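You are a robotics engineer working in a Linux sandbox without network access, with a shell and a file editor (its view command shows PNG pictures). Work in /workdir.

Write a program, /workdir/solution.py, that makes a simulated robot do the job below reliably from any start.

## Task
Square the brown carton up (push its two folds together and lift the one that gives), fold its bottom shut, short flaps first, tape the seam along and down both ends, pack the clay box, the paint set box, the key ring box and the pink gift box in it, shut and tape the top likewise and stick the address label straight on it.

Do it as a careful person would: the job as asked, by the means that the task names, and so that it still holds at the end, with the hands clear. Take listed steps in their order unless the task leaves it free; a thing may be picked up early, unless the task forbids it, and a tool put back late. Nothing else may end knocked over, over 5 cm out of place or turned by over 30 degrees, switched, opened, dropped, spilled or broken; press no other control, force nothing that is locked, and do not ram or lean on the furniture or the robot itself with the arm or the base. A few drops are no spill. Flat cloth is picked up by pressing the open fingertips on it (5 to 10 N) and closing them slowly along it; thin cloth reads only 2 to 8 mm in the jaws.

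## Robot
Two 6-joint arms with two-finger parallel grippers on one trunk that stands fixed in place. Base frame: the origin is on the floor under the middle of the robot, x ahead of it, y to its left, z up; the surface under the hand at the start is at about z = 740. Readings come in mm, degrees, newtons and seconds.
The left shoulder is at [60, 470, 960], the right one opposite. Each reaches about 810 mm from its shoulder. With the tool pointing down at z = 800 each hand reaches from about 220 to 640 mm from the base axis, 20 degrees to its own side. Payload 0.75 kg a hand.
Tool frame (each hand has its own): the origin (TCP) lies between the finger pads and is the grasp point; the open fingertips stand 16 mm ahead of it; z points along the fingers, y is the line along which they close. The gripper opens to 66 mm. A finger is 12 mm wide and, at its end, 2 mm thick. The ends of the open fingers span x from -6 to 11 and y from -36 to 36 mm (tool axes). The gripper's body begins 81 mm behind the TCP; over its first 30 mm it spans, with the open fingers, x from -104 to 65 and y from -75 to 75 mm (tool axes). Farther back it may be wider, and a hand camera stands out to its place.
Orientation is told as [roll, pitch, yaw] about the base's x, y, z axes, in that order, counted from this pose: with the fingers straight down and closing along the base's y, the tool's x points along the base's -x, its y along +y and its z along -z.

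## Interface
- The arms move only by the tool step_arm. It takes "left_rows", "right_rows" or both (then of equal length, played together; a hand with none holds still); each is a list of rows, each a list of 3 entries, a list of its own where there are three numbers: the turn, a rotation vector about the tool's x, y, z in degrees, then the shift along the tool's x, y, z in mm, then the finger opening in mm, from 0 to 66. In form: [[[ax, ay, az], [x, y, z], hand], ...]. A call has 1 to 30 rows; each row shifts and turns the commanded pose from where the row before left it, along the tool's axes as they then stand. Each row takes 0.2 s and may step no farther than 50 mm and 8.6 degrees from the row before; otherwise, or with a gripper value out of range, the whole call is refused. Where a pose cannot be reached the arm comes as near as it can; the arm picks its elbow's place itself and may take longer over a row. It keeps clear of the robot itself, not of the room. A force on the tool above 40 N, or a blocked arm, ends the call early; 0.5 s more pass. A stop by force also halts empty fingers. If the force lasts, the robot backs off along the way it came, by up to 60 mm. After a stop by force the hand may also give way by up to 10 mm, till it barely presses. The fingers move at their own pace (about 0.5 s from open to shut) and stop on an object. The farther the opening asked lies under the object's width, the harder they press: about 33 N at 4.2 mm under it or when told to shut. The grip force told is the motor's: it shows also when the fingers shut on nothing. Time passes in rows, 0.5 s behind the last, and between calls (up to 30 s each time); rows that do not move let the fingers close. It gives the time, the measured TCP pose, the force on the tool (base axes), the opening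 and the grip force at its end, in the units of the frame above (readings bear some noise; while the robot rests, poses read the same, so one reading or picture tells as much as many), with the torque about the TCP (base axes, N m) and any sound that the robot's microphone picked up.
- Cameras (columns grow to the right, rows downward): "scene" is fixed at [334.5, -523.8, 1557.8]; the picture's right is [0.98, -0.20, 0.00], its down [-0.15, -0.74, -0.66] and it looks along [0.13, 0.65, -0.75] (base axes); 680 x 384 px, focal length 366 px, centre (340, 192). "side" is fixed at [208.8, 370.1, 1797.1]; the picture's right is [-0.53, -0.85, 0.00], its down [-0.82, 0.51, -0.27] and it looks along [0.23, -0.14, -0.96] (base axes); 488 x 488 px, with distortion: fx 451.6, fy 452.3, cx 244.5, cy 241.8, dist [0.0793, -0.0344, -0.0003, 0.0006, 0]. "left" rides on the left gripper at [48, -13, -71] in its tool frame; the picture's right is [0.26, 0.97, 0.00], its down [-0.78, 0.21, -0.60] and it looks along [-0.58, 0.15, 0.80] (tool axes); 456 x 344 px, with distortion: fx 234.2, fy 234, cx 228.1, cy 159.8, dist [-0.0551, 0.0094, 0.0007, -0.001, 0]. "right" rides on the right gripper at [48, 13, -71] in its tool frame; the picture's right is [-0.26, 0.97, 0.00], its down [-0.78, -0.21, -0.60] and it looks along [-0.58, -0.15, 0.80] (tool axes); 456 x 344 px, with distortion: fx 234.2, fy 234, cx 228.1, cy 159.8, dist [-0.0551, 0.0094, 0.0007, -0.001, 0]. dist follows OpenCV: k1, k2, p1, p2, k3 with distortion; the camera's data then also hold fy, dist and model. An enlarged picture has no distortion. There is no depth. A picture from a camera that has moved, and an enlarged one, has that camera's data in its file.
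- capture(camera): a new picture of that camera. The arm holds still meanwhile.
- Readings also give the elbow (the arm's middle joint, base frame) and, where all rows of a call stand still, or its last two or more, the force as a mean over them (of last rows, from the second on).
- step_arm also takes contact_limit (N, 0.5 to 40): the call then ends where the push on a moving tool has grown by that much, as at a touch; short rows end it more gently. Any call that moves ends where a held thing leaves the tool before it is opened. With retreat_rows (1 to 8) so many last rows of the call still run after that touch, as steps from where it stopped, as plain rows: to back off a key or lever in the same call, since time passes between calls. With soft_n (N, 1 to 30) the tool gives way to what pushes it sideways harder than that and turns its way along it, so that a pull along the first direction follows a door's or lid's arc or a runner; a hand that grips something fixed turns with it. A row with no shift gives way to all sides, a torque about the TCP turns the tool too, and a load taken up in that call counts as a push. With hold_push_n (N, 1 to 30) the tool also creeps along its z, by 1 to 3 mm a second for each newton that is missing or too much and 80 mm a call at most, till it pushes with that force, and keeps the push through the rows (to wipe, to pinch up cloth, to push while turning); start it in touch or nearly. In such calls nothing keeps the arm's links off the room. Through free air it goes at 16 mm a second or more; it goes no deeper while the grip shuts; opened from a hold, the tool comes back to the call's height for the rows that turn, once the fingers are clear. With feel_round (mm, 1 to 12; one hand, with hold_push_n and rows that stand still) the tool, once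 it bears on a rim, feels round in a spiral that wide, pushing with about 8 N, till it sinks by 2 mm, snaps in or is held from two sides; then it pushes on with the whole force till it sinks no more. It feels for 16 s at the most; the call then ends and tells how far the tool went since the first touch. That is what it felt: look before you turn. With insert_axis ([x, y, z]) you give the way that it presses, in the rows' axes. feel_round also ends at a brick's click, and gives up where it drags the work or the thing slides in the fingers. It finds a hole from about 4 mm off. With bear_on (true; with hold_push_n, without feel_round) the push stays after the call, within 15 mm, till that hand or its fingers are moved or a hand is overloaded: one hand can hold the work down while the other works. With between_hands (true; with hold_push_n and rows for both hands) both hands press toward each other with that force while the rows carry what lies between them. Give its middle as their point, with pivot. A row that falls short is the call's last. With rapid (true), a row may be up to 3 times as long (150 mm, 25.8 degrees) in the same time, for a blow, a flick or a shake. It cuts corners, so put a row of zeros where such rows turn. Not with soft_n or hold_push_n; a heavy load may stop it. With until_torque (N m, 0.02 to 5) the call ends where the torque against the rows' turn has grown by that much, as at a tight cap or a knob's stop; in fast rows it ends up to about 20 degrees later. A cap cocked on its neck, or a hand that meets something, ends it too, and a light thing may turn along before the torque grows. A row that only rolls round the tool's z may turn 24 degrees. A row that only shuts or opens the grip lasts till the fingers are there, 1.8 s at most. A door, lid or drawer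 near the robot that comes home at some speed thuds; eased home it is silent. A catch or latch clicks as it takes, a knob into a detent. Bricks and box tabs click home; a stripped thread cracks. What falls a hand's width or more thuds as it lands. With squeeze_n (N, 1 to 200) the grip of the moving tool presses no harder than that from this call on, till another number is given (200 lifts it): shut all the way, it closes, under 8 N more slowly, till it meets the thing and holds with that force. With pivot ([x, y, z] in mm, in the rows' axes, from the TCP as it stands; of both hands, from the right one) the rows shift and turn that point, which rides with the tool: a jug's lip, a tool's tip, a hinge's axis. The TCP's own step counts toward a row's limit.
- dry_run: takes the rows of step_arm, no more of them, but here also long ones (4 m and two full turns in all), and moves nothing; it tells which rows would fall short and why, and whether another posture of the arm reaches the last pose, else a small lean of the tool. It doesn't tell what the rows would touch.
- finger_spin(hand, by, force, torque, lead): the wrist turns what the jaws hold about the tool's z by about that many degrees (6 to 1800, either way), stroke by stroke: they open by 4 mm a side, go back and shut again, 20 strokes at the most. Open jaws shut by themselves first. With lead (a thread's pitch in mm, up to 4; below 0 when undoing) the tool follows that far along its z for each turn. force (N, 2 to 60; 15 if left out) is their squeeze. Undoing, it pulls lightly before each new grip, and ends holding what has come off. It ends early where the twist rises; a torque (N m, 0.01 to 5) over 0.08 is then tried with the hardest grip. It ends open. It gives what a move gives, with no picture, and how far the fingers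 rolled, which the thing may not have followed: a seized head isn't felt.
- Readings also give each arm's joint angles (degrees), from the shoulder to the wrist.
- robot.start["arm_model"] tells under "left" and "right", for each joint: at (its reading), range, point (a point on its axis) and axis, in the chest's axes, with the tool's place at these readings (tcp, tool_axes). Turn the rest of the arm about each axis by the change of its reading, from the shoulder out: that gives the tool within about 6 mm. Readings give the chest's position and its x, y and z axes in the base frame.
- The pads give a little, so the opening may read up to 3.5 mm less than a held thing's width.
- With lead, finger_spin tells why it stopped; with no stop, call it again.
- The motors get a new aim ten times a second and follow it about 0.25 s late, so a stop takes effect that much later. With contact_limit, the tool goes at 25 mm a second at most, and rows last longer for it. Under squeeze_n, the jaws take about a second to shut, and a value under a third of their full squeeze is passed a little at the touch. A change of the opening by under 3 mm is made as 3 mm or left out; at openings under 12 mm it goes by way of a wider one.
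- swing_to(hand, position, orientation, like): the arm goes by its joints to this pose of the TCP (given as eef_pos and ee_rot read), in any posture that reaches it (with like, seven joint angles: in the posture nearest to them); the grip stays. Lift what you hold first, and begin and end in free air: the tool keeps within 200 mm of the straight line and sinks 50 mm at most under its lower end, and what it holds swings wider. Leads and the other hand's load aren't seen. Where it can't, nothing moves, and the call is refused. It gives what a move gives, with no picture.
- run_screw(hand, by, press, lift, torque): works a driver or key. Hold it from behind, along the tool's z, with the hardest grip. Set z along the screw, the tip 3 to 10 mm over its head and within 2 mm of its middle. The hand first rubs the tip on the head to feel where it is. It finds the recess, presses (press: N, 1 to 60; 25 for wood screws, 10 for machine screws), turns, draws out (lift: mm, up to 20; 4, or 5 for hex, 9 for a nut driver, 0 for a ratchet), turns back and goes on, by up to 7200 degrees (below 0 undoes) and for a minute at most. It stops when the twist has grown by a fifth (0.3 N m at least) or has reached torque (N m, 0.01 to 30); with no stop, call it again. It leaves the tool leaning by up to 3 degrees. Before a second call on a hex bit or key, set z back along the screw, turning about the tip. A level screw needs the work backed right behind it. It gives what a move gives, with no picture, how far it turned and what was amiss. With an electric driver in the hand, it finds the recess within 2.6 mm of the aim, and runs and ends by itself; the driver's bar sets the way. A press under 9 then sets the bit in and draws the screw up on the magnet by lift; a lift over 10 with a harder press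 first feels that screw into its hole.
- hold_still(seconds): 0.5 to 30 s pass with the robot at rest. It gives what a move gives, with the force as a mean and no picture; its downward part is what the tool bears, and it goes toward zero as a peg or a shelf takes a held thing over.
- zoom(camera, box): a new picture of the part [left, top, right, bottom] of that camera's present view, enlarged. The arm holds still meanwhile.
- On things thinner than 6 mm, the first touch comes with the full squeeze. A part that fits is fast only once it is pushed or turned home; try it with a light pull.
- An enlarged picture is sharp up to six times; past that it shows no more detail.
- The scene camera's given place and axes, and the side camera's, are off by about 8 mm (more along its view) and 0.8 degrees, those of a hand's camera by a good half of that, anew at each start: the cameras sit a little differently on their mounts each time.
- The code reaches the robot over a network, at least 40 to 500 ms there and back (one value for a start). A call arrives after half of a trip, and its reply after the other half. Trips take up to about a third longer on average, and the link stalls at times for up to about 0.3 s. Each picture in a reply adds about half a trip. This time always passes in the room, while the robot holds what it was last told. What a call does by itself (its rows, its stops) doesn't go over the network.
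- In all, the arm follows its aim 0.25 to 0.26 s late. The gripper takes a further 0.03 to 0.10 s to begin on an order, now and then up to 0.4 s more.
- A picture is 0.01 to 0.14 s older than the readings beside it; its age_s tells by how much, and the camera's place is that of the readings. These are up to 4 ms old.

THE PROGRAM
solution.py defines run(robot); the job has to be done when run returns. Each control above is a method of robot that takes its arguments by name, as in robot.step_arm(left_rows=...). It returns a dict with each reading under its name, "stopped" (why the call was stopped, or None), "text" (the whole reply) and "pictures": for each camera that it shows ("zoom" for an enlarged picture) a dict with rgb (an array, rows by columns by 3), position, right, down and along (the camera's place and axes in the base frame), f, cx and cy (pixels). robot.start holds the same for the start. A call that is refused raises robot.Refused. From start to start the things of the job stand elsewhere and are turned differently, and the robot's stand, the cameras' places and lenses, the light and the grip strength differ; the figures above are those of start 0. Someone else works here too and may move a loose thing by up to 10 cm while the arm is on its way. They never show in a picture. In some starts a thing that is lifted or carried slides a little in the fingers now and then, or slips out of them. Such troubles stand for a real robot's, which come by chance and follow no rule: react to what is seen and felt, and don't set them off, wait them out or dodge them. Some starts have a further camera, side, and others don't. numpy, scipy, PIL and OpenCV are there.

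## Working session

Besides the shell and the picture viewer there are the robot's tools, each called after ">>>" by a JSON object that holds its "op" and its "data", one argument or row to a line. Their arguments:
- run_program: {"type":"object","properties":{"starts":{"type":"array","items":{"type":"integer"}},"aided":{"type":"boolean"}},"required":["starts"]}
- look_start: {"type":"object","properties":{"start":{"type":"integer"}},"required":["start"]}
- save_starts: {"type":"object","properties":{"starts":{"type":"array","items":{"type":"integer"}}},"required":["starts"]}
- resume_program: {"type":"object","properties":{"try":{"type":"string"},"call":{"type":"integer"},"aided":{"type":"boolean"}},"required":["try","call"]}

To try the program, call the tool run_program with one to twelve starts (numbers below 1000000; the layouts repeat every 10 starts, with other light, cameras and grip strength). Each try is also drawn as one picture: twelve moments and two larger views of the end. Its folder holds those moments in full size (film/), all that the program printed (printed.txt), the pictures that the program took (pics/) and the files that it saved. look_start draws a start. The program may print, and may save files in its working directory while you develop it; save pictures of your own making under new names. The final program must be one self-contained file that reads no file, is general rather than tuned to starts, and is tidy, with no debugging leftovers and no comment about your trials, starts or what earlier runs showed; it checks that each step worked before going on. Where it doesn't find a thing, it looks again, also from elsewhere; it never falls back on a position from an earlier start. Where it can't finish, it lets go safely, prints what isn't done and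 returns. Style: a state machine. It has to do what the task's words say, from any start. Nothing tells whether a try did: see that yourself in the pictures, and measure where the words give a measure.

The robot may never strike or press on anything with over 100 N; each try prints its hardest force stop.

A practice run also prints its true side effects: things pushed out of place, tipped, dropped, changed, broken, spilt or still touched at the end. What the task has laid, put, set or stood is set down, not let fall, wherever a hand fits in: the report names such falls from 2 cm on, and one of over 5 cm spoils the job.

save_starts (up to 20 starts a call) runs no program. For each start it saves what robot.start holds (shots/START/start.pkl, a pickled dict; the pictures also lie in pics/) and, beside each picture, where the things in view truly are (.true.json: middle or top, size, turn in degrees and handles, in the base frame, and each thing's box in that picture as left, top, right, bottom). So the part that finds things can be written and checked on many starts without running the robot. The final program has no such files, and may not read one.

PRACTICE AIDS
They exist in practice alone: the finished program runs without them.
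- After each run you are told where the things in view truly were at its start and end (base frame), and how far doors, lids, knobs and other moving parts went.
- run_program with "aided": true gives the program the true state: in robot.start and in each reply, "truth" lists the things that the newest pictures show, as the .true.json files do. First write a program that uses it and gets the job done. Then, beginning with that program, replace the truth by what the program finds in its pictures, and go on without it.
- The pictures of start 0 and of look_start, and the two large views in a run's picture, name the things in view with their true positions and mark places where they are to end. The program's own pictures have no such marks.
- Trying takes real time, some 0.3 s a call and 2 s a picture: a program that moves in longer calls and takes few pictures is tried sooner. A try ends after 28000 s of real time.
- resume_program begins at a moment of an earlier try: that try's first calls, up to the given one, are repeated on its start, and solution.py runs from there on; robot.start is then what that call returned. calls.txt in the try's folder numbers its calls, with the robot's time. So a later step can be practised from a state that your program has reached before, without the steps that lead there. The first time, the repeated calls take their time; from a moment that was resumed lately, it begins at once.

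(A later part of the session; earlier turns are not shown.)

```bash
cd /workdir/dev; cat gun.py; echo ------; cat t68.py; echo ------; cat t71.py; echo -----; cat t72.py
```

```text
PIVOT = A(-194, 33.5, -15); NIP = A(0, 0, 8); GUN_MASS = .55; GUN_COM = A(-120, 50, -3)
def gun_axes(t, lean):
    gx = -Z*cos(lean)-t*sin(lean); gz = np.cross(Z, t)
    return np.column_stack([gx, np.cross(gz, gx), gz])
def gun_in_tool(slant):
    return rot(Y, slant)@np.column_stack([Z, -Y, X])
def gun_tool(C, G, slant):
    return at(C+G@PIVOT, G@gun_in_tool(slant).T, NIP)
def gun_state(g, h='right', log=True):
    if 'DRY' in os.environ: return NIP-gun_in_tool(86)@PIVOT, gun_in_tool(86)
    """gun pose in the tool frame from truth, taking gy = -tool y"""
    t = g.truth['red tape gun']; p, R = g.pose(h)
    v = R.T@(A(*t['centre'])-A(*t['handles'][0]))
    sl = math.degrees(math.atan2(v[0], v[2]))
    inpl = math.degrees(math.atan2(-v[1], math.hypot(v[0], v[2])))-10.25
    Gt = gun_in_tool(sl)@rot(Z, inpl)
    Ot = R.T@(A(*t['centre'])-p) - Gt@A(-141.5, 50.5, 0)
    if log: g.log('    gun slant %.1f inplane %.1f' % (sl, inpl), 'pivot in gun', Gt.T@(NIP-Ot), 'open', g.r[h+'_opening'], 'roller', p+R@Ot, 'seen' if 'red tape gun' in g.seen else 'STALE')
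    if 'DRY' in os.environ: Gt = gun_in_tool(86); Ot = NIP-Gt@PIVOT
    return Ot, Gt
def gun_balls(Ot, Gt):
    b = np.array([(0, 5, 0, 36), (-35, 15, 0, 38), (-110, 58, 0, 66), (-180, 33, 0, 30), (-280, 33, 0, 24)], float)
    b[:, :3] = b[:, :3]@Gt.T+Ot
    return b
def gun_arc(Cr, G, k, slant, yaw=0):
    c = Cr+G@A(10, 0, -29); K = rot(G[:, 1], k)
    p, R = gun_tool(c+K@(Cr-c), K@G, slant)
    return at(p+R@NIP, rot(Z, yaw)@R, NIP)
def peek(g, cam='side'):
    g.snap('x', cam=cam); os.remove(f's{g.k:03d}_x.jpg')
def propped(Cr, G0, k, rho, psi, slant, dz=0):
    G = rot(Z, psi)@G0@rot(Y, k)@rot(X, rho); d = G.T@-Z
    low = np.append(12.5*unit(d[:2]+A(1e-3, 0)), -29)
    return gun_tool(A(Cr[0], Cr[1], 740+dz)-Z*(G@low)[2], G, slant)
PROP = np.array([(0, 0, 0, 86), (22, 0, -10, 64), (40, 15, -20, 64), (52, 40, -26, 64), (62, 65, -28, 64)], float)
def prop_path(Cr, G0, a, b, dz=-2):
    return [propped(Cr, G0, *[np.interp(u, range(5), PROP[:, i]) for i in range(4)], dz*min(1, 3*u)) for u in np.linspace(a, b, 1+round(abs(b-a)*5))]
PROP2 = np.array([(0, 0, 0, 0, 0), (16, -3, -21, -21, -30), (37, 16, -24, -37, -35), (53, 41, -32, -51, -33), (73, 62, -33, -65, -36)], float)
def prop2(Cr, yaw, dz, slant=86):
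    out = []
    for u in np.linspace(0, 4, 21):
        k, rho, psi, ex, ey = [np.interp(u, range(5), PROP2[:, i]) for i in range(5)]
        out.append(propped(Cr+A(ex, ey, 0), rot(Z, yaw), k, rho, psi-yaw*min(1, u), slant, dz*min(1, 3*u)))
    return out
OVER, UNDER = A(28, 0, 84, 30, 15, -30), A(28, 0, 104, -20, -15, 20)
------
def run(robot):
    g = begin(robot, '079', 'astride'); a = g.arm['right']
    O, t = A(433, -28, 0), rot(Z, 140)@X; w = np.cross(t, Z); top = 844.6
    yaw = -9; Cr = A(463, -412, 769)-rot(Z, yaw)@A(-141.5, 50.5, 0); pr = prop2(Cr, yaw, -1); g.extra = [carton_block(O, t, top+2)]
    p, R = pr[0]
    g.go('right', p-R[:, 2]*70, R, 50); g.move('right', (p, R), step=10); g.settle('right'); g.grip('right', 0, squeeze_n=20); g.log(g.r['right_grip_force'], g.r['right_opening'])
    g.snap('flat', cam='right'); gun_state(g)
    a.load = (.4, NIP)
    for i in range(4): g.move('right', *pr[1+5*i:6+5*i], step=12); peek(g); gun_state(g)
    Gt = gun_in_tool(86); Ot = NIP-Gt@PIVOT; a.load = (.66, Ot+Gt@GUN_COM); a.held = gun_balls(Ot, Gt)
    g.move('right', (g.goal('right')[0]+Z*60,), step=12); peek(g); gun_state(g)
    rows = joint_rows('right', [a.qd, A(5, 10, 80, 84, 60, -95), OVER], 0, 30, 5); g.log('tilt', [round((r[1]@Gt)[2, 2], 2) for r in rows[::3]])
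    g.play({'right': rows}); peek(g); gun_state(g)
    g.swing('right', *fk('right', UNDER), like=UNDER); peek(g); Ot, Gt = gun_state(g); g.rep('under', 'right'); g.log(a.q); g.snap('hang', cam='right')
    p, R = gun_tool(O-t*160+Z*(top+40), gun_axes(t, -20), 86); rows = joint_rows('right', [a.qd, a.solve(p, R)], 0, 30, 5); g.log('tilt', [round((r[1]@Gt)[2, 2], 2) for r in rows[::3]])
    g.play({'right': rows}); peek(g); gun_state(g); g.snap('gun', O+Z*950, 700)
    g.Cr, g.yaw = Cr, yaw; g.save('ready')
------
def run(robot):
    g = begin(robot, '082', 'ready'); a = g.arm['right']
    O, t = A(435, -28, 0), rot(Z, 140)@X; w = np.cross(t, Z); top = 844.6
    Gt = gun_in_tool(81); Ot = NIP-Gt@A(-192.3, 33.5, -14); a.point = Ot; a.held = gun_balls(Ot, Gt)
    def P(s, z, lean, f=(0, 0, 0), yaw=0, roll=0, dw=0):
        R = rot(t, roll*np.sign((rot(t, 12)@-w)[2]))@rot(Z, yaw)@gun_axes(t, lean)@Gt.T
        return at(O+t*s+w*dw+Z*(top+z), R, Ot)+(0, f)
    mv = lambda *x, **kw: g.move('right', *x, **dict(dict(step=6, turn=2.5), **kw))
    D = []
    def where(n):
        nonlocal Ot, Gt
        r = g.snap('h', cam='right'); f = g.f; g.f = open(os.devnull, 'w'); o, G = gun_state(g); g.f = f; p, R = g.pose('right'); c = p+R@o-O; gx = (R@G)[:, 0]
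        sl = math.degrees(math.atan2(-G[2, 2], G[0, 2])); Ot, Gt = o, gun_in_tool(sl); D.append((g.k, o, G))
        g.log(g.n, g.k, n, 'roller s %.1f w %.1f z %.1f lean %.1f' % (c@t, c@w, c[2]-top, math.degrees(math.atan2(-gx@t, -gx[2]))), 'slant %.1f give %.1f' % (sl, rotvec(Gt.T@G)[2]), g.r['right_opening'], round(np.linalg.norm(a.force)), 'room %.0f' % clearance(p, R, 22, [STAND, TABLE]), a.q)
        return c[2]-top
    heard = lambda: 'heard' in g.r['text'] and 'rip' in g.r['text'].split('heard')[-1]
    def wall(sg, cells, roll):
        Q = lambda s, z, L, f: P(sg*s, z, L, -sg*t*f, 3*sg, roll); dz = 6; f = 6
        mv(Q(140, cells[0][0]+dz, cells[0][1], 0), step=8); where('off'); mv(Q(127, cells[0][0]+dz, cells[0][1], 0), step=2)
        for z, L in cells:
            for i in range(8):
                mv(Q(125, z+dz, L, f), step=3, turn=1.5); hd = heard(); e = where(f'z {z} f {f} dz {dz:.0f} {"RIP" if hd else ""}')-z; dz -= .5*e
                if hd and abs(e) < 9: f -= 1; break
                if abs(e) < 9: f = min(f+1.5, 14)
        mv(Q(125, z+dz, L, 2), Q(135, z+dz, L, 0), step=3)
    wall(-1, ((-44, -58), (-29, -66), (-13, -72)), -2)
    mv(P(-138, 10, -55, Z*0, 0, -6), P(-135, 30, -25, Z*0, 0, -10), P(-110, 34, 0, Z*0, 0, -10)); where('over'); g.snap('wall', O-t*110+Z*800, 200)
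    mv(P(-97, 22, 0), P(-97, 13, 0, -Z*10), step=3); where('down')
    for s in range(-82, -15, 16): mv(P(s, 13, 0, -Z*10))
    where('half')
    pL, RL = g.goal('left'); g.move('left', (pL, RL, 66, Z*0), (pL+Z*40,), (pL+Z*60+w*170,))
    for s in range(-2, 111, 16): mv(P(s, 13, s*.25, -Z*10))
    mv(*[P(105, 13, 28+(10-f)*2, -Z*f) for f in np.arange(9.5, 4, -.7)]); where('end')
    u = rot(Z, 74)@X; R2 = aimx(-Z*cos(42)-u*sin(42), u); p2 = at(O+Z*top-t*5+w*15, R2, (0, 0, 16))[0]
    g.extra = [carton_block(O, t, top+2)]; g.go('left', p2+Z*35+w*40, R2, 0); g.move('left', (p2+Z*8,)); g.move('left', (p2+Z*2, R2, 0, -Z*24), step=5); g.snap('hold', O+Z*830, 400); g.ang()
    g.save('hold')
    mv(P(104, 30, 45), P(140, 30, 64, Z*0, 3, 0)); where('over')
    wall(1, ((-13, 76), (-28, 72), (-43, 68)), 3)
    mv(P(142, 0, 62, Z*0, 4, 0)); mv(P(190, 45, 50, Z*0, 6, -5), step=8)
    pL, RL = g.goal('left'); g.move('left', (pL, RL, 0, Z*0), (pL+Z*50,)); g.go('left', A(400, 330, 1000), DOWN)
    g.snap('done', O+Z*830, 400, 'side'); where('free'); g.save('cut'); pickle.dump(D, open('D.pkl', 'wb'))
-----
def run(robot):
    g = begin(robot, '085', 'cut'); a = g.arm['right']
    O, t = A(435, -28, 0), rot(Z, 140)@X; w = np.cross(t, Z); top = 844.6
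    p, R = gun_tool(O+t*60+Z*(top+90), gun_axes(t, 10), 85); g.move('right', (p, R), step=20, turn=4)
    g.play({'right': joint_rows('right', [a.qd, UNDER], 0, 30, 5)}); g.swing('right', *fk('right', OVER), like=OVER); peek(g); gun_state(g)
    pr = prop2(g.Cr, g.yaw, 1)[::-1]; q = a.solve(pr[0][0]+Z*60, pr[0][1], A(-20, 35, 88, 70, 95, -140))
    g.play({'right': joint_rows('right', [a.qd, A(5, 10, 80, 84, 60, -95), q], 0, 30, 5)}); peek(g); gun_state(g)
    g.move('right', pr[0], step=10); a.load = (.4, NIP); a.held = None; a.point = A(0, 0, 16)
    g.move('right', *pr[1:], step=12); peek(g); gun_state(g)
    a.load = (0, NIP); g.grip('right', 50, squeeze_n=200); p, R = g.goal('right'); g.move('right', (p-R[:, 2]*80,)); g.snap('gun', cam='right'); g.tr('gun')
    g.save('nogun'); g.extra = [carton_block(O, t, top+2), Block((460, -410, 770), (330, 130, 60))]
    L = A(412, -250, 815)
    g.go('right', L+A(10, 0, 90), rot(Y, -20)@DOWN, 66); g.snap('label', cam='right'); g.tr('label')
    z = rot(Z, 50)@A(cos(28), 0, -sin(28))
    for sg in (1, -1): g.log(sg, ik('right', L-z*50, aim(z, sg*Z)))
    g.swing('right', L-z*50+Z*60, aim(z, Z), like=A(30, 10, 140, -20, -50, 100)); g.move('right', (L-z*50,)); g.snap('label', cam='right'); g.rep('near', 'right')
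    g.snap('label', L, 200); g.snap('label', L, 200, 'side'); g.log(g.truth['address label'], g.truth['label feeder']); g.save('look')
```

```bash
cd /workdir/dev; cat t60.py; echo ------; cat t61.py; echo ------; cat t63.py; echo -----; cat t73.py; echo ----; cat t74.py
```

```text
def run(robot):
    g, k, t, w, P, mv, st = setup(robot, '072', 'done'); C = A(400, 0, 860); O = k.O
    def look(n, cam='scene'): g.rep(n); g.snap(n, C, 560, cam=cam); g.ang()
    a = g.arm['right']
    pL, RL = g.goal('left'); g.move('left', (pL, RL, 0, Z*0), (pL+Z*50,)); g.extra = [carton_block(O, t, 922)]
    g.go('left', A(400, 330, 1000), DOWN)
    G = np.eye(3); Cr = A(455, -405, 769)-G@A(-141.5, 50.5, 0)
    p, R = gun_arc(Cr, G, 50, 62, -12)
    g.go('right', p+Z*50, R, step=30, turn=5); peek(g); gun_state(g)
    g.move('right', (p, R), step=8); a.load = (.33, NIP); a.held = None
    g.move('right', *[gun_arc(Cr, G, k, max(62, 84-k), -6-k*.12) for k in range(45, -1, -5)], step=10); g.rep('down', 'right')
    a.load = (0, NIP); g.grip('right', 50); p, R = g.goal('right'); g.move('right', (p-R[:, 2]*80,)); g.snap('gun', A(455, -405, 769), 500); g.tr('gun')
    g.save('nogun')
    a.point = A(0, 0, 16)
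    def left(O, z, out=0, f=0): 
        return tip(O+w*(78.5+out+4)+Z*z, aimx(-(w*1+t*.75+Z*.6), -Z))+(0, -w*f)
    def right(O, z, pitch, roll, out=0, f=0):
        R = rot(w, roll-160)@aimx(w, -Z); R = R@rot(Y, -pitch*np.sign(R[2, 0]))
        return tip(O-w*(78.5+out+6*sin(pitch))+Z*z, R)+(66, w*f)
    FL, SG_ = -1, 1
    g.go('left', *left(O, 842, 30)[:3]); g.go('right', A(330, -300, 1000), rot(Z, 40)@DOWN, 66)
    p, R = right(O, 842, 25, 0, 60)[:2]; g.log(ik('right', p, R)); g.swing('right', p+Z*50, R, like=A(50, 10, 130, 0, -30, -160)); g.move('right', right(O, 842, 25, 0, 30))
    two = lambda *ws, **kw: g.move2([left(x[0], x[1], *x[4:]) for x in ws], [right(*x) for x in ws], **kw)
    two((O, 842, 25, 0, 3, 0), step=6); two((O, 842, 25, 0, 0, 9), step=2); look('grasp')
    O2 = A(400, 30, 0)
    two((O, 870, 20, 0, 0, 9), (O2, 925, 0, 0, 0, 9), step=10, turn=3); look('up')
    two(*[(O2, 925, 0, SG_*r, 0, 9) for r in (45, 90)], turn=5); look('90')
    two(*[(O2, 925, 0, SG_*r, 0, 9) for r in (135, 180)], turn=5); look('180')
    two((O2, 890, 15, SG_*180, 0, 9), (O2, 830, 27, SG_*180, 0, 9), step=10, turn=3); two((O2, 817, 27, SG_*180, 0, 9), step=3); look('down')
    two((O2, 817, 27, SG_*180, 2, 0), (O2, 830, 27, SG_*180, 30, 0), step=5); look('free'); g.tr('carton')
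    g.save('flipped')
------
def run(robot):
    g = begin(robot, '074', 'flipped'); C = A(400, 40, 860)
    def look(n, cam='scene'): g.rep(n); g.snap(n, C, 560, cam=cam); g.ang()
    O, t, w = A(386.5, 40, 0), rot(Z, 141)@X, -rot(Z, 141)@Y
    g.extra = [carton_block(O, t, 920)]
    p, R = g.goal('right'); g.move('right', (p+A(10, -100, 90),)); g.swing('right', A(330, -250, 1030), rot(Z, 40)@DOWN, like=A(40, 0, 100, 0, 70, 0))
    def spread(n, al, r, tilt, x):
        R = aimx(-Z*cos(tilt)-n*sin(tilt), n*x)
        return tip(O+n*(75+r*sin(al)-7*cos(al))+Z*(843+r*cos(al)+7*sin(al)), R)+(66,)
    both = lambda al, r, tilt: (spread(w, al, r, tilt, -1), spread(-w, al, r, tilt, 1))
    def go(ws, **kw): g.move2([x[0] for x in ws], [x[1] for x in ws], **kw)
    s = both(-9, 100, 22)
    g.go('left', *s[0]); g.go('right', *s[1])
    go([both(-14, 58, 22)]); look('in'); last = -10
    for al in (60, 95, 120):
        go([both(a, 52, np.interp(a, [0, 60, 120], [22, 30, 30])) for a in np.arange(last+5, al+1, 5)]); look(f'a{al}')
        go([both(a, 52, np.interp(a, [0, 60, 120], [22, 30, 30])) for a in np.arange(al-10, al*.3, -10)]); look(f'r{al}'); last = int(al*.3)
        g.save(f'b{al}')
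------
def run(robot):
    g = begin(robot, '075', 'b120'); C = A(400, 40, 860)
    def look(n, cam='side', at=C): g.rep(n, 'left'); g.snap(n, at, 420, cam=cam)
    O, t, w = A(381, 33.5, 0), rot(Z, 140)@X, -rot(Z, 140)@Y
    g.extra = [Block(O+Z*830, (227, 280, 180), np.column_stack([t, -w, Z]))]
    g.move2([(g.goal('left')[0]+Z*60,)], [(g.goal('right')[0]+Z*60,)]); g.go('right', A(330, -300, 1030), rot(Z, 40)@DOWN)
    a = g.arm['left']
    for name, size, side, base, roll in (('clay box', (100, 50, 32), 34, 747, 8), ('paint set box', (105, 40, 28), -33, 747, 8), ('pink gift box', (52, 48, 36), 34, 783, 0), ('key ring box', (62, 44, 24), -33, 779, 0)):
        for i in range(3):
            b = g.truth[name]; d = rot(Z, b['yaw'])@X; P = A(*b['centre'][:2], 749+size[2]+1)
            d = d*np.sign(d@(SH['left']-P)+100*d[1]); R = aimx(-Z*cos(12)-d*sin(12), d)
            g.go('left', P+Z*60, R, 66); g.snap('pre', cam='left'); g.tr(name)
            if np.linalg.norm(A(*g.truth[name]['centre'])-b['centre']) < 2: break
        g.move('left', (P, R), step=10); g.settle('left'); g.grip('left', 0); g.rep('grip', 'left')
        f0 = g.call('hold_still', seconds=.5)
        g.move('left', (P+Z*60, R)); a.held = np.array([(x, 0, 18, 34) for x in (-30, 0, 30)], float)
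        R = rot(t, roll*np.sign(side)*np.sign((rot(t, 9)@-Z)@w))@aimx(-Z*cos(12)-t*sin(12), t)
        Q = O+w*(side-np.sign(side)*roll*.3)+Z*(base+size[2]+1+4+roll*.4)
        g.go('left', A(Q[0], Q[1], 985), R); pass
        g.move('left', (Q+Z*25, R)); g.move('left', (Q, R), step=5); pass
        g.grip('left', size[1]+8); a.held = None; g.move('left', (Q+Z*30-w*np.sign(side)*roll*.5,), (A(Q[0], Q[1], 960),), step=12); pass
    g.go('left', A(380, 300, 1060), DOWN); look('all'); g.tr('box'); look('all', 'scene'); g.ang()
    g.save('packed')
    c = g.truth['brown carton']
    if 'DRY' not in os.environ: t = rot(Z, c['yaw'])@X; w = np.cross(t, Z); O = A(*c['centre'][:2], 0)+w*76.75
    def P(s, c, depth, jaw, O=O, t=t, f=0):
        w = np.cross(t, Z); roll = 16 if s < 0 else 8
        R = aimx(-Z*cos(roll)-s*w*sin(roll), -w if s < 0 else -w)
        return at(O+s*t*(110-c)+Z*(839.5-depth), R, (0, 0, 16))+(jaw,)
    def go(*ws, **kw): g.move2([P(1, *x) for x in ws], [P(-1, *x) for x in ws], step=9, **kw)
    g.go('left', *P(1, -52, -100, 66)); g.go('right', *P(-1, -52, -100, 66))
    go((-48, -55, 66), (-38, -55, 66)); look('at'); g.ang()
    go((-10, -48, 66), (6, -30, 66)); look('half'); g.ang()
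    go((9, 0, 66), (9, 32, 66)); look('down'); g.ang()
    go(*[(4, 32, 0)]*4); look('shut'); g.ang(); g.rep('shut')
    O2, t2 = A(421, -41, 0), rot(Z, 141)@X
    go((4, 32, 0, O2, t2)); look('moved'); g.ang()
    go(*[(9, 32, 66, O2, t2)]*2, (9, -40, 66, O2, t2)); look('rest'); g.ang(); g.tr('box')
    g.save('shorts')
-----
def run(robot):
    g = begin(robot, '086', 'look'); a = g.arm['right']
    O, t = A(435, -28, 0), rot(Z, 140)@X; w = np.cross(t, Z); top = 844.6
    def hold(edge, az, slope, al=30, inset=11, off=-8):
        L = rot(Z, az)@rot(Y, slope); z = L@rot(Z, al)@X
        return tip(edge+L@A(inset, off, 0), aim(z, L@Z))
    def look(n, C): g.snap(n, C, 260); g.snap(n, C, 260, 'side'); g.snap(n, cam='right'); g.tr('label'); g.rep(n, 'right'); g.log(a.q)
    E = A(412, -250, 815); p, R = hold(E+Z*4, 0, 27)
    g.move('right', (p-X*30, R, 26)); g.move('right', (p, R), step=5); g.settle('right'); g.grip('right', 0); look('pinch', E+X*40)
    g.move('right', (p+Z*12-X*5,), (p+Z*35-X*12,), step=4); look('peel', E+X*40)
    g.move('right', (p+Z*60-X*30,), (p+Z*110-X*30,), step=6); look('up', E+Z*80)
    g.save('held')
    g.move('right', hold(O+t*57-w*25+Z*(top+110), -40, 22)); look('over', O+Z*920); g.save('over')
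----
def run(robot):
    g = begin(robot, '087', 'over'); a = g.arm['right']
    O, t = A(435, -28, 0), rot(Z, 140)@X; w = np.cross(t, Z); top = 844.6
    def hold(s, z, slope, al=30, inset=11, off=-8):
        L = rot(Z, -39)@rot(Y, slope); zz = L@rot(Z, al)@X
        return tip(O+t*s-w*28+Z*(top+z)+L@A(inset, off, 0), aim(zz, L@Z))
    def look(n, C=O+Z*850): g.snap(n, C, 260); g.snap(n, C, 260, 'side'); g.tr('label'); g.rep(n, 'right'); g.log(a.q)
    g.move('right', hold(36, 85, 24), hold(36, 70, 24), step=6); g.settle('right'); look('a')
    g.move('right', hold(38, 58, 24), hold(44, 42, 24), step=4); look('b')
    g.move('right', hold(50, 28, 24), hold(55, 14, 24), step=4); look('c'); g.save('laid')
    g.move('right', hold(56, 14, 24)+(14,), hold(56, 15, 24)); look('open')
    p, R = g.goal('right'); d = unit(R[:, 2]*A(1, 1, 0))
    g.move('right', (p-d*25,), (p-d*40+Z*20,), step=4); look('out'); g.save('out')
```

```bash
cd /workdir; ls runs | tail -30 | tr '\n' ' '; cat runs/085*/log.txt | cut -c1-170 | head -70; cat dev/dry2.py dev/off.py
```

```text
085_start9 086_start9 087_start9 088_start9 089_start0 089_start1 089_start15 089_start18 089_start2 089_start3 089_start4 089_start5 089_start6 089_start7 089_start8 089_start9 090_start0 090_start2 090_start3 090_start5 090_start6 090_start8 091_start10 091_start12 091_start13 091_start16 091_start25 091_start8 092_start13 093_start13 432 1 off roller s -137.9 w -0.9 z -39.1 lean -57.0 slant 81.7 give -0.3 21.9 11 room 71 [  7.8  54.2  76.2 -61.1 -56.9  98.6]
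435 2 z -44 f 6 dz 6  roller s -125.4 w -2.5 z -49.0 lean -56.3 slant 81.8 give 0.4 21.9 22 room 64 [  8.9  53.3  80.2 -57.8 -57.3  94.7]
437 3 z -44 f 7.5 dz 9  roller s -125.3 w -0.4 z -49.5 lean -54.5 slant 81.3 give 1.6 22.0 17 room 68 [  9.2  52.6  80.5 -57.9 -57.2  94.4]
439 4 z -44 f 9.0 dz 11  roller s -124.6 w -3.7 z -50.7 lean -52.5 slant 81.5 give 3.2 22.6 16 room 75 [  9.4  51.7  80.9 -59.  -57.   95. ]
441 5 z -44 f 10.5 dz 15  roller s -125.0 w -2.5 z -52.4 lean -49.0 slant 81.7 give 6.3 23.2 21 room 85 [  9.9  50.1  81.8 -59.1 -56.3  95.1]
443 6 z -44 f 12.0 dz 19  roller s -124.4 w -1.0 z -47.1 lean -46.1 slant 81.8 give 9.0 23.9 22 room 97 [ 10.5  48.1  83.2 -58.5 -55.8  95.1]
445 7 z -44 f 13.5 dz 20  roller s -124.4 w 0.1 z -44.0 lean -43.7 slant 81.5 give 11.1 24.5 22 room 107 [ 10.9  46.3  84.5 -58.4 -55.2  95.1]
447 8 z -44 f 14 dz 20  roller s -124.9 w -3.0 z -43.0 lean -42.0 slant 82.2 give 12.4 24.9 22 room 114 [ 11.1  45.3  85.  -58.6 -55.   95.1]
  NOTE 448 heard: rip
449 9 z -44 f 14 dz 20 RIP roller s -124.5 w 1.9 z -39.0 lean -41.9 slant 81.6 give 12.5 25.1 22 room 117 [ 11.4  44.8  85.4 -57.9 -54.5  94.9]
451 10 z -29 f 13 dz 17  roller s -125.0 w 1.3 z -31.4 lean -46.5 slant 81.6 give 14.2 25.5 9 room 109 [ 10.2  47.3  82.  -59.6 -56.5 102.4]
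453 11 z -29 f 14 dz 18  roller s -124.5 w 0.6 z -29.5 lean -46.8 slant 81.3 give 14.0 25.5 21 room 110 [ 10.2  46.8  82.7 -59.7 -56.1 102.6]
455 12 z -29 f 14 dz 19  roller s -124.9 w 0.5 z -30.4 lean -46.5 slant 81.4 give 14.3 25.5 11 room 111 [ 10.2  46.7  82.7 -59.7 -56.1 102.6]
457 13 z -29 f 14 dz 19  roller s -124.0 w -2.6 z -29.3 lean -46.5 slant 82.1 give 14.1 25.5 19 room 112 [ 10.2  46.6  82.7 -60.  -56.1 102.7]
459 14 z -29 f 14 dz 20  roller s -124.5 w 0.6 z -27.5 lean -46.8 slant 81.6 give 14.3 25.6 21 room 111 [ 10.2  46.6  82.9 -59.3 -56.1 102.7]
461 15 z -29 f 14 dz 19  roller s -124.5 w 0.1 z -26.5 lean -46.8 slant 81.7 give 14.2 25.6 8 room 113 [ 10.2  46.5  82.9 -59.4 -56.4 102.7]
463 16 z -29 f 14 dz 18  roller s -124.8 w -0.2 z -27.4 lean -46.5 slant 81.8 give 14.5 25.6 10 room 114 [ 10.2  46.5  82.8 -59.4 -56.5 102.7]
465 17 z -29 f 14 dz 17  roller s -124.1 w -0.7 z -27.4 lean -46.5 slant 81.7 give 14.6 25.6 19 room 113 [ 10.2  46.5  82.9 -59.4 -56.5 102.7]
  NOTE 466 heard: rip
467 18 z -13 f 14 dz 16 RIP roller s -124.8 w 1.0 z -18.1 lean -50.3 slant 82.0 give 15.5 25.8 9 room 109 [  9.6  48.1  80.5 -60.  -57.2 108.2]
471 19 over roller s -54.3 w -8.2 z 29.8 lean -0.5 slant 83.6 give -0.3 21.9 14 room 224 [ 35.1  11.6 114.2 -23.7 -40.1  19.3]
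  NOTE 473 heard: rip
474 21 down roller s -95.2 w -3.0 z 11.2 lean -1.3 slant 84.5 give -0.4 21.9 6 room 260 [ 30.7  18.4 101.2 -42.2 -29.1  37. ]
  NOTE 475 heard: rip
  NOTE 476 heard: rip
  NOTE 477 heard: rip
  NOTE 478 heard: rip
  NOTE 479 heard: rip
480 22 half roller s -19.5 w -0.3 z 11.1 lean -1.3 slant 84.4 give -0.4 21.9 10 room 233 [ 41.2  15.7 106.2 -18.8 -27.1  16.8]
  NOTE 482 heard: rip
  NOTE 484 heard: rip
  NOTE 485 heard: rip
  NOTE 486 heard: rip
  NOTE 488 heard: rip
  NOTE 489 heard: rip
491 23 end roller s 101.2 w -3.0 z 11.8 lean 39.2 slant 84.7 give 0.5 21.9 11 room 139 [ 78.2  26.   95.   54.7 -39.7 -83.3]
  go left 3 room 6 1 cpu 0.0 [ 35.2  48.6  55.5  43.5  66.7 -85.4]
    T [386.0, -90.0, 792.0] yaw 140.0 tilt 90 Btf=90 Bw=92 ftf=90 ltf=100 lw=87 rtf=100 rw=87
CKPT hold 495
497 25 over roller s 145.5 w 1.0 z 22.5 lean 61.4 slant 84.1 give -0.6 21.9 13 room 83 [  88.9   38.8   82.5   60.9  -48.4 -110.4]
499 26 off roller s 141.9 w 0.3 z -10.9 lean 73.1 slant 84.0 give -0.7 21.9 13 room 15 [  90.4   48.9   76.5   62.4  -50.8 -120.6]
502 27 z -13 f 6 dz 6  roller s 125.8 w -1.0 z -26.8 lean 70.8 slant 84.6 give -3.3 22.4 21 room 7 [  88.7   48.1   79.9   59.3  -50.8 -117.2]
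504 28 z -13 f 6 dz 13  roller s 126.8 w -0.2 z -16.7 lean 68.8 slant 84.3 give -4.6 22.6 20 room 23 [  88.3   46.    80.5   60.   -49.9 -118. ]
506 29 z -13 f 7.5 dz 15  roller s 126.3 w -0.3 z -15.4 lean 67.5 slant 84.2 give -5.7 23.0 21 room 28 [  88.1   45.    81.2   60.   -49.5 -118. ]
508 30 z -13 f 9.0 dz 16  roller s 125.8 w -1.0 z -15.6 lean 65.8 slant 84.4 give -7.1 23.4 19 room 33 [  87.8   44.3   81.5   60.2  -49.2 -118.1]
510 31 z -13 f 10.5 dz 17  roller s 127.0 w -2.4 z -16.4 lean 63.2 slant 84.9 give -9.5 23.9 21 room 39 [  87.4   43.4   82.    60.4  -48.8 -118.3]
  NOTE 511 heard: rip
512 32 z -13 f 12.0 dz 19 RIP roller s 126.7 w -1.0 z -16.6 lean 60.8 slant 84.5 give -11.9 24.5 22 room 47 [  86.8   42.    83.    59.8  -48.1 -118.3]
514 33 z -28 f 11.0 dz 21  roller s 126.9 w -0.8 z -19.3 lean 56.8 slant 85.1 give -12.2 24.7 21 room 56 [  85.8   40.4   84.2   59.   -47.2 -114.2]
  NOTE 515 heard: rip
516 34 z -28 f 12.5 dz 16 RIP roller s 126.7 w -0.6 z -27.2 lean 55.5 slant 84.7 give -12.8 24.9 13 room 51 [  85.4   40.3   85.2   58.   -46.9 -112.4]
  NOTE 517 heard: rip
518 35 z -43 f 11.5 dz 16 RIP roller s 125.8 w -2.1 z -38.8 lean 51.7 slant 85.5 give -13.2 25.1 17 room 50 [  84.2   39.8   86.5   56.5  -46.1 -107.5]
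  NOTE 521 heard: snap
  go left 2 room 26 115 cpu 0.0 [22.4  2.5 98.5 -0.  79.  22.4]
525 37 free roller s 192.8 w 0.2 z 39.0 lean 35.9 slant 85.5 give -13.5 25.1 11 room 156 [ 86.4  27.3  90.4  53.4 -44.1 -94.9]
CKPT cut 525
"""kinematic dry run with a perfect fake robot and true places"""
import sys,pickle,os,json,glob,numpy as np
os.environ['DRY']='1'; os.makedirs('/tmp/dry',exist_ok=True); os.chdir('/tmp/dry'); open('log.txt','w')
exec(open('/workdir/solution.py').read())
st=pickle.load(open(f'/workdir/shots/{sys.argv[1]}/start.pkl','rb')); TR={}
for f in glob.glob(f'/workdir/runs/089_start{sys.argv[1]}/views.pkl'):
    with open(f,'rb') as f:
        try:
            while 1: TR.update({t['name']:t for t in pickle.load(f)['truth']})
        except EOFError: pass
class Fake:
    start=st
    class Refused(Exception): pass
M={}; SKIP={}
def _fake(s,name,**kw):
    _D['n']+=1
    for h,a in s.arm.items(): a.reading=a.posture-a.offset; a.opening=a.jaw
    return dict(st,text='',stopped=None)
Arms.call=_fake
_row=Arm.row
def _dry_row(s,pose):
    r=_row(s,pose); q=s.posture; f=sys._getframe(1); names=[]
    line=0
    while f: names.append(f.f_code.co_name); line=f.f_lineno if f.f_code.co_name==_D['state'] else line; job=f.f_locals.get('job') ; f=f.f_back if not job else None
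    if 'go_posture' not in names:
        m=M.setdefault((_D['state'],s.side),{}); at='@%d %s'%(line,np.round(pose.p).astype(int))
        def low(k,v,n=''): m[k]=min(m.get(k,(1e9,'')),(round(v),n+at))
        low('q3',q[2]); low('q5',abs(q[4])); low('joint',joint_margin(q))
        for n,b in list(job.obstacles.items())+[('room%d'%i,b) for i,b in enumerate(ROOM[1:])]:
            if n!=CARTON and n not in SKIP.get(_D['state'],()): low('room',clearance(pose,[b]),n)
        c,rad,w=arm_balls(s.side,q,s.jaw,s.held); o=job.arm[OTHER[s.side]]; c2,r2,_=arm_balls(o.side,o.posture,o.jaw,o.held)
        if 'move_both' not in names: low('other',(norm(c[:,None]-c2,axis=-1)-rad[:,None]-r2).min())
        if w[0]<265: low('wrist',w[2])
    return r
Arm.row=_dry_row
def check(c,t): pass
Rig.picture=lambda s,c:None
Rig.close_ups=lambda s,p,z:[]
def true_place(name):
    t=TR[{GUN:'red tape gun',BOARD:'order ware board'}.get(name,name)]; O=vec(*t['centre']); yaw=t['yaw']+(90 if name in(LABEL,BOARD) else 0)
    if name==GUN: O=O-rot(Z,yaw)@vec(-141.5,50.5,0)
    return vec(O[0],O[1],yaw,KINDS[name].height)
def locate(views,name,near,reach): return Fit(true_place(name),np.zeros(4),1,999)
def search(views,model,starts,*a): return starts[0]
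def fit(views,model,x,*a,**k): return Fit(np.array(x),np.zeros(8),1,999)
def _cal(s):
    t=TR['brown carton']; s.obstacles={'things':Block((500,0,780),(500,1300,90))}; s.park(*SIDES); s.expect(Carton(LYING,*t['centre'][:2],t['yaw']+180,2)); return s.survey
Job.calibrate=_cal
_ex=Job.expect
def _dry_ex(s,c): log('   expect',c.stance,c.numbers); _ex(s,c)
Job.expect=_dry_ex
_save=lambda *a:None
if os.path.exists('/workdir/dev/dry_extra.py'): exec(open('/workdir/dev/dry_extra.py').read())
t0=time.time(); run(Fake)
LOW=dict(q3=45,q5=20,joint=12,room=10,other=5,wrist=912)
for k,m in M.items():
    bad=[f'{a} {b[0]} {b[1]};' for a,b in m.items() if b[0]<LOW[a] or len(sys.argv)>2]
    if bad: print(' ',*k,*bad)
print(sys.argv[1],'calls',_D['n'],'cpu',round(time.time()-t0))
"""offline helpers: load a run's recorded views"""
import glob,pickle,time,sys,itertools,os,json
exec(''.join(open(f).read() for f in sorted(glob.glob('/workdir/dev/src/[a-y]_*.py'))))
np.set_printoptions(precision=2,suppress=True,linewidth=200)
def records(d):
    out=[]
    with open(d+'/views.pkl','rb') as f:
        while True:
            try: r=pickle.load(f)
            except EOFError: break
            out.append(r)
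    return out
def rundir(run,st): return glob.glob(f'/workdir/runs/{run:03d}_start{st}')[0]
def rig_of(d):
    class Rb: start=pickle.load(open(d+'/start.pkl','rb'))
    return Rig(Rb)
def view_of(g,r):
    p=dict(r['pic']); p['rgb']=cv2.imdecode(p['rgb'],1)
    for a in g.arm.values(): a.read(r['reply'])
    v=g.prepared(View(r['camera'],p)); v.rgb=p['rgb']; v.n=r['n']; v.truth={t['name']:t for t in r['truth']}; return v
def draw(v,shapes=(),pts=(),blind=True,scale=1,step=4):
    im=np.dstack([v.light*3*c for c in (v.blue,v.green,v.red)]).clip(0,255).astype(np.uint8)
    if blind: im[v.blind>0,0]=160
    im=cv2.resize(im,None,fx=scale,fy=scale,interpolation=cv2.INTER_CUBIC)
    cols=[(0,255,0),(255,0,255),(0,255,255),(255,255,0),(0,0,255)]
    for i,sh in enumerate(shapes):
        w,wh,o=outline(sh,v.pose.p,step)
        for u in v.project(points_of(sh,w,wh))*scale:
            if np.abs(u).max()<1e4: cv2.circle(im,(int(u[0]),int(u[1])),0 if scale<1.5 else 1,cols[i%5],-1)
    for p in pts:
        u=v.project(np.asarray(p,float))*scale; cv2.drawMarker(im,(int(u[0]),int(u[1])),(0,0,255),0,8,1)
    cv2.putText(im,f'{getattr(v,"n","")} {v.camera}',(3,12),0,.45,(0,255,255),1)
    return im
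def mosaic(ims,cols,w=456,path='/workdir/pics/m.png'):
    ims=[cv2.resize(im,(w,int(im.shape[0]*w/im.shape[1])),interpolation=cv2.INTER_AREA) for im in ims]; rows=[]
    for i in range(0,len(ims),cols):
        r=ims[i:i+cols]; h=max(x.shape[0] for x in r)
        rows.append(np.hstack([np.pad(x,((0,h-x.shape[0]),(0,0),(0,0))) for x in r]+[np.zeros((h,w,3),np.uint8)]*(cols-len(r))))
    cv2.imwrite(path,np.vstack(rows))
STARTS=list(range(10))+[15,18]
def calibrated(st,run=89):
    d=rundir(run,st); g=rig_of(d); R=records(d); fn=f'/tmp/cal_{run}_{st}.pkl'
    if not os.path.exists(fn):
        V=[view_of(g,r) for r in R if r['state']=='cal']
        T={t['name']:t for r in R for t in r['truth']}['brown carton']
        x0=vec(*T['centre'][:2],T['yaw']+180,2); f=g.fit_errors(V,x0+vec(12,-15,1,0)); print(st,f.x[:3]-x0[:3],round(f.share,2),f.count,g.left.seat,g.right.seat)
        pickle.dump((g.camera_error,{h:(g.arm[h].offset,g.arm[h].seat) for h in SIDES},f.x[:3]),open(fn,'wb'))
    g.camera_error,off,g.x=pickle.load(open(fn,'rb'))
    for h in SIDES: g.arm[h].offset,g.arm[h].seat=off[h]
    g.T={t['name']:t for r in R for t in r['truth']}
    return g,R
def truth_block(t): 
    s=vec(*t['size']); return posed([solid(-s/2,s/2)],vec(*t['centre']),rot(Z,t['yaw']))
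BOXN=['clay box','paint set box','key ring box','pink gift box']
```

```bash
cd /workdir; ls runs/085_start9 | tr '\n' ' '; cat dev/mos.py; python3 dev/mos.py 3 520 'runs/085_start9/s*_wall.jpg' 'runs/085_start9/s*_done.jpg' 'runs/085_start9/s001_h.jpg' 'runs/085_start9/s009_h.jpg' 'runs/085_start9/s022_h.jpg' 'runs/085_start9/s034_h.jpg'
```

```text
D.pkl calls.txt ck_cut.pkl ck_hold.pkl film film.png log.txt pics printed.txt s001_h.jpg s002_h.jpg s003_h.jpg s004_h.jpg s005_h.jpg s006_h.jpg s007_h.jpg s008_h.jpg s009_h.jpg s010_h.jpg s011_h.jpg s012_h.jpg s013_h.jpg s014_h.jpg s015_h.jpg s016_h.jpg s017_h.jpg s018_h.jpg s019_h.jpg s020_wall.jpg s021_h.jpg s022_h.jpg s023_h.jpg s024_hold.jpg s025_h.jpg s026_h.jpg s027_h.jpg s028_h.jpg s029_h.jpg s030_h.jpg s031_h.jpg s032_h.jpg s033_h.jpg s034_h.jpg s035_h.jpg s036_done.jpg s037_h.jpg solution.py import sys, cv2, numpy as np, glob, os
# usage: mos.py cols width file...   (files relative to the newest run unless they exist)
cols, w = int(sys.argv[1]), int(sys.argv[2])
run = os.environ.get('RUN')
run = glob.glob(f'/workdir/runs/{run}_*')[0] if run else sorted(glob.glob('/workdir/runs/*'), key=lambda p:int(os.path.basename(p).split('_')[0]))[-1]
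fs = []
for a in sys.argv[3:]:
    g = sorted(glob.glob(a)) or sorted(glob.glob(f'{run}/{a}')) or sorted(glob.glob(f'{run}/{a}.png')) or sorted(glob.glob(f'{run}/{a}.jpg'))
    fs += g
ims = []
for f in fs:
    im = cv2.imread(f)
    if im is None: continue
    im = cv2.resize(im, (w, int(im.shape[0]*w/im.shape[1])), interpolation=cv2.INTER_AREA if im.shape[1]>w else cv2.INTER_CUBIC)
    t = os.path.basename(f)[:-4]
    if len(set(os.path.dirname(x) for x in fs))>1: t = f.split('/runs/')[-1].split('/')[0]+' '+t
    cv2.putText(im, t, (4,14), 0, 0.45, (0,0,0), 3); cv2.putText(im, t, (4,14), 0, 0.45, (0,255,255), 1)
    ims.append(im)
rows = []
for i in range(0, len(ims), cols):
    r = ims[i:i+cols]; h = max(x.shape[0] for x in r)
    r = [np.pad(x, ((0,h-x.shape[0]),(0,0),(0,0))) for x in r] + [np.zeros((h,w,3),np.uint8)]*(cols-len(r))
    rows.append(np.hstack(r))
cv2.imwrite('/workdir/pics/m.png', np.vstack(rows)); print(run, len(ims), np.vstack(rows).shape)
/workdir/runs/093_start13 6 (912, 1560, 3)
```

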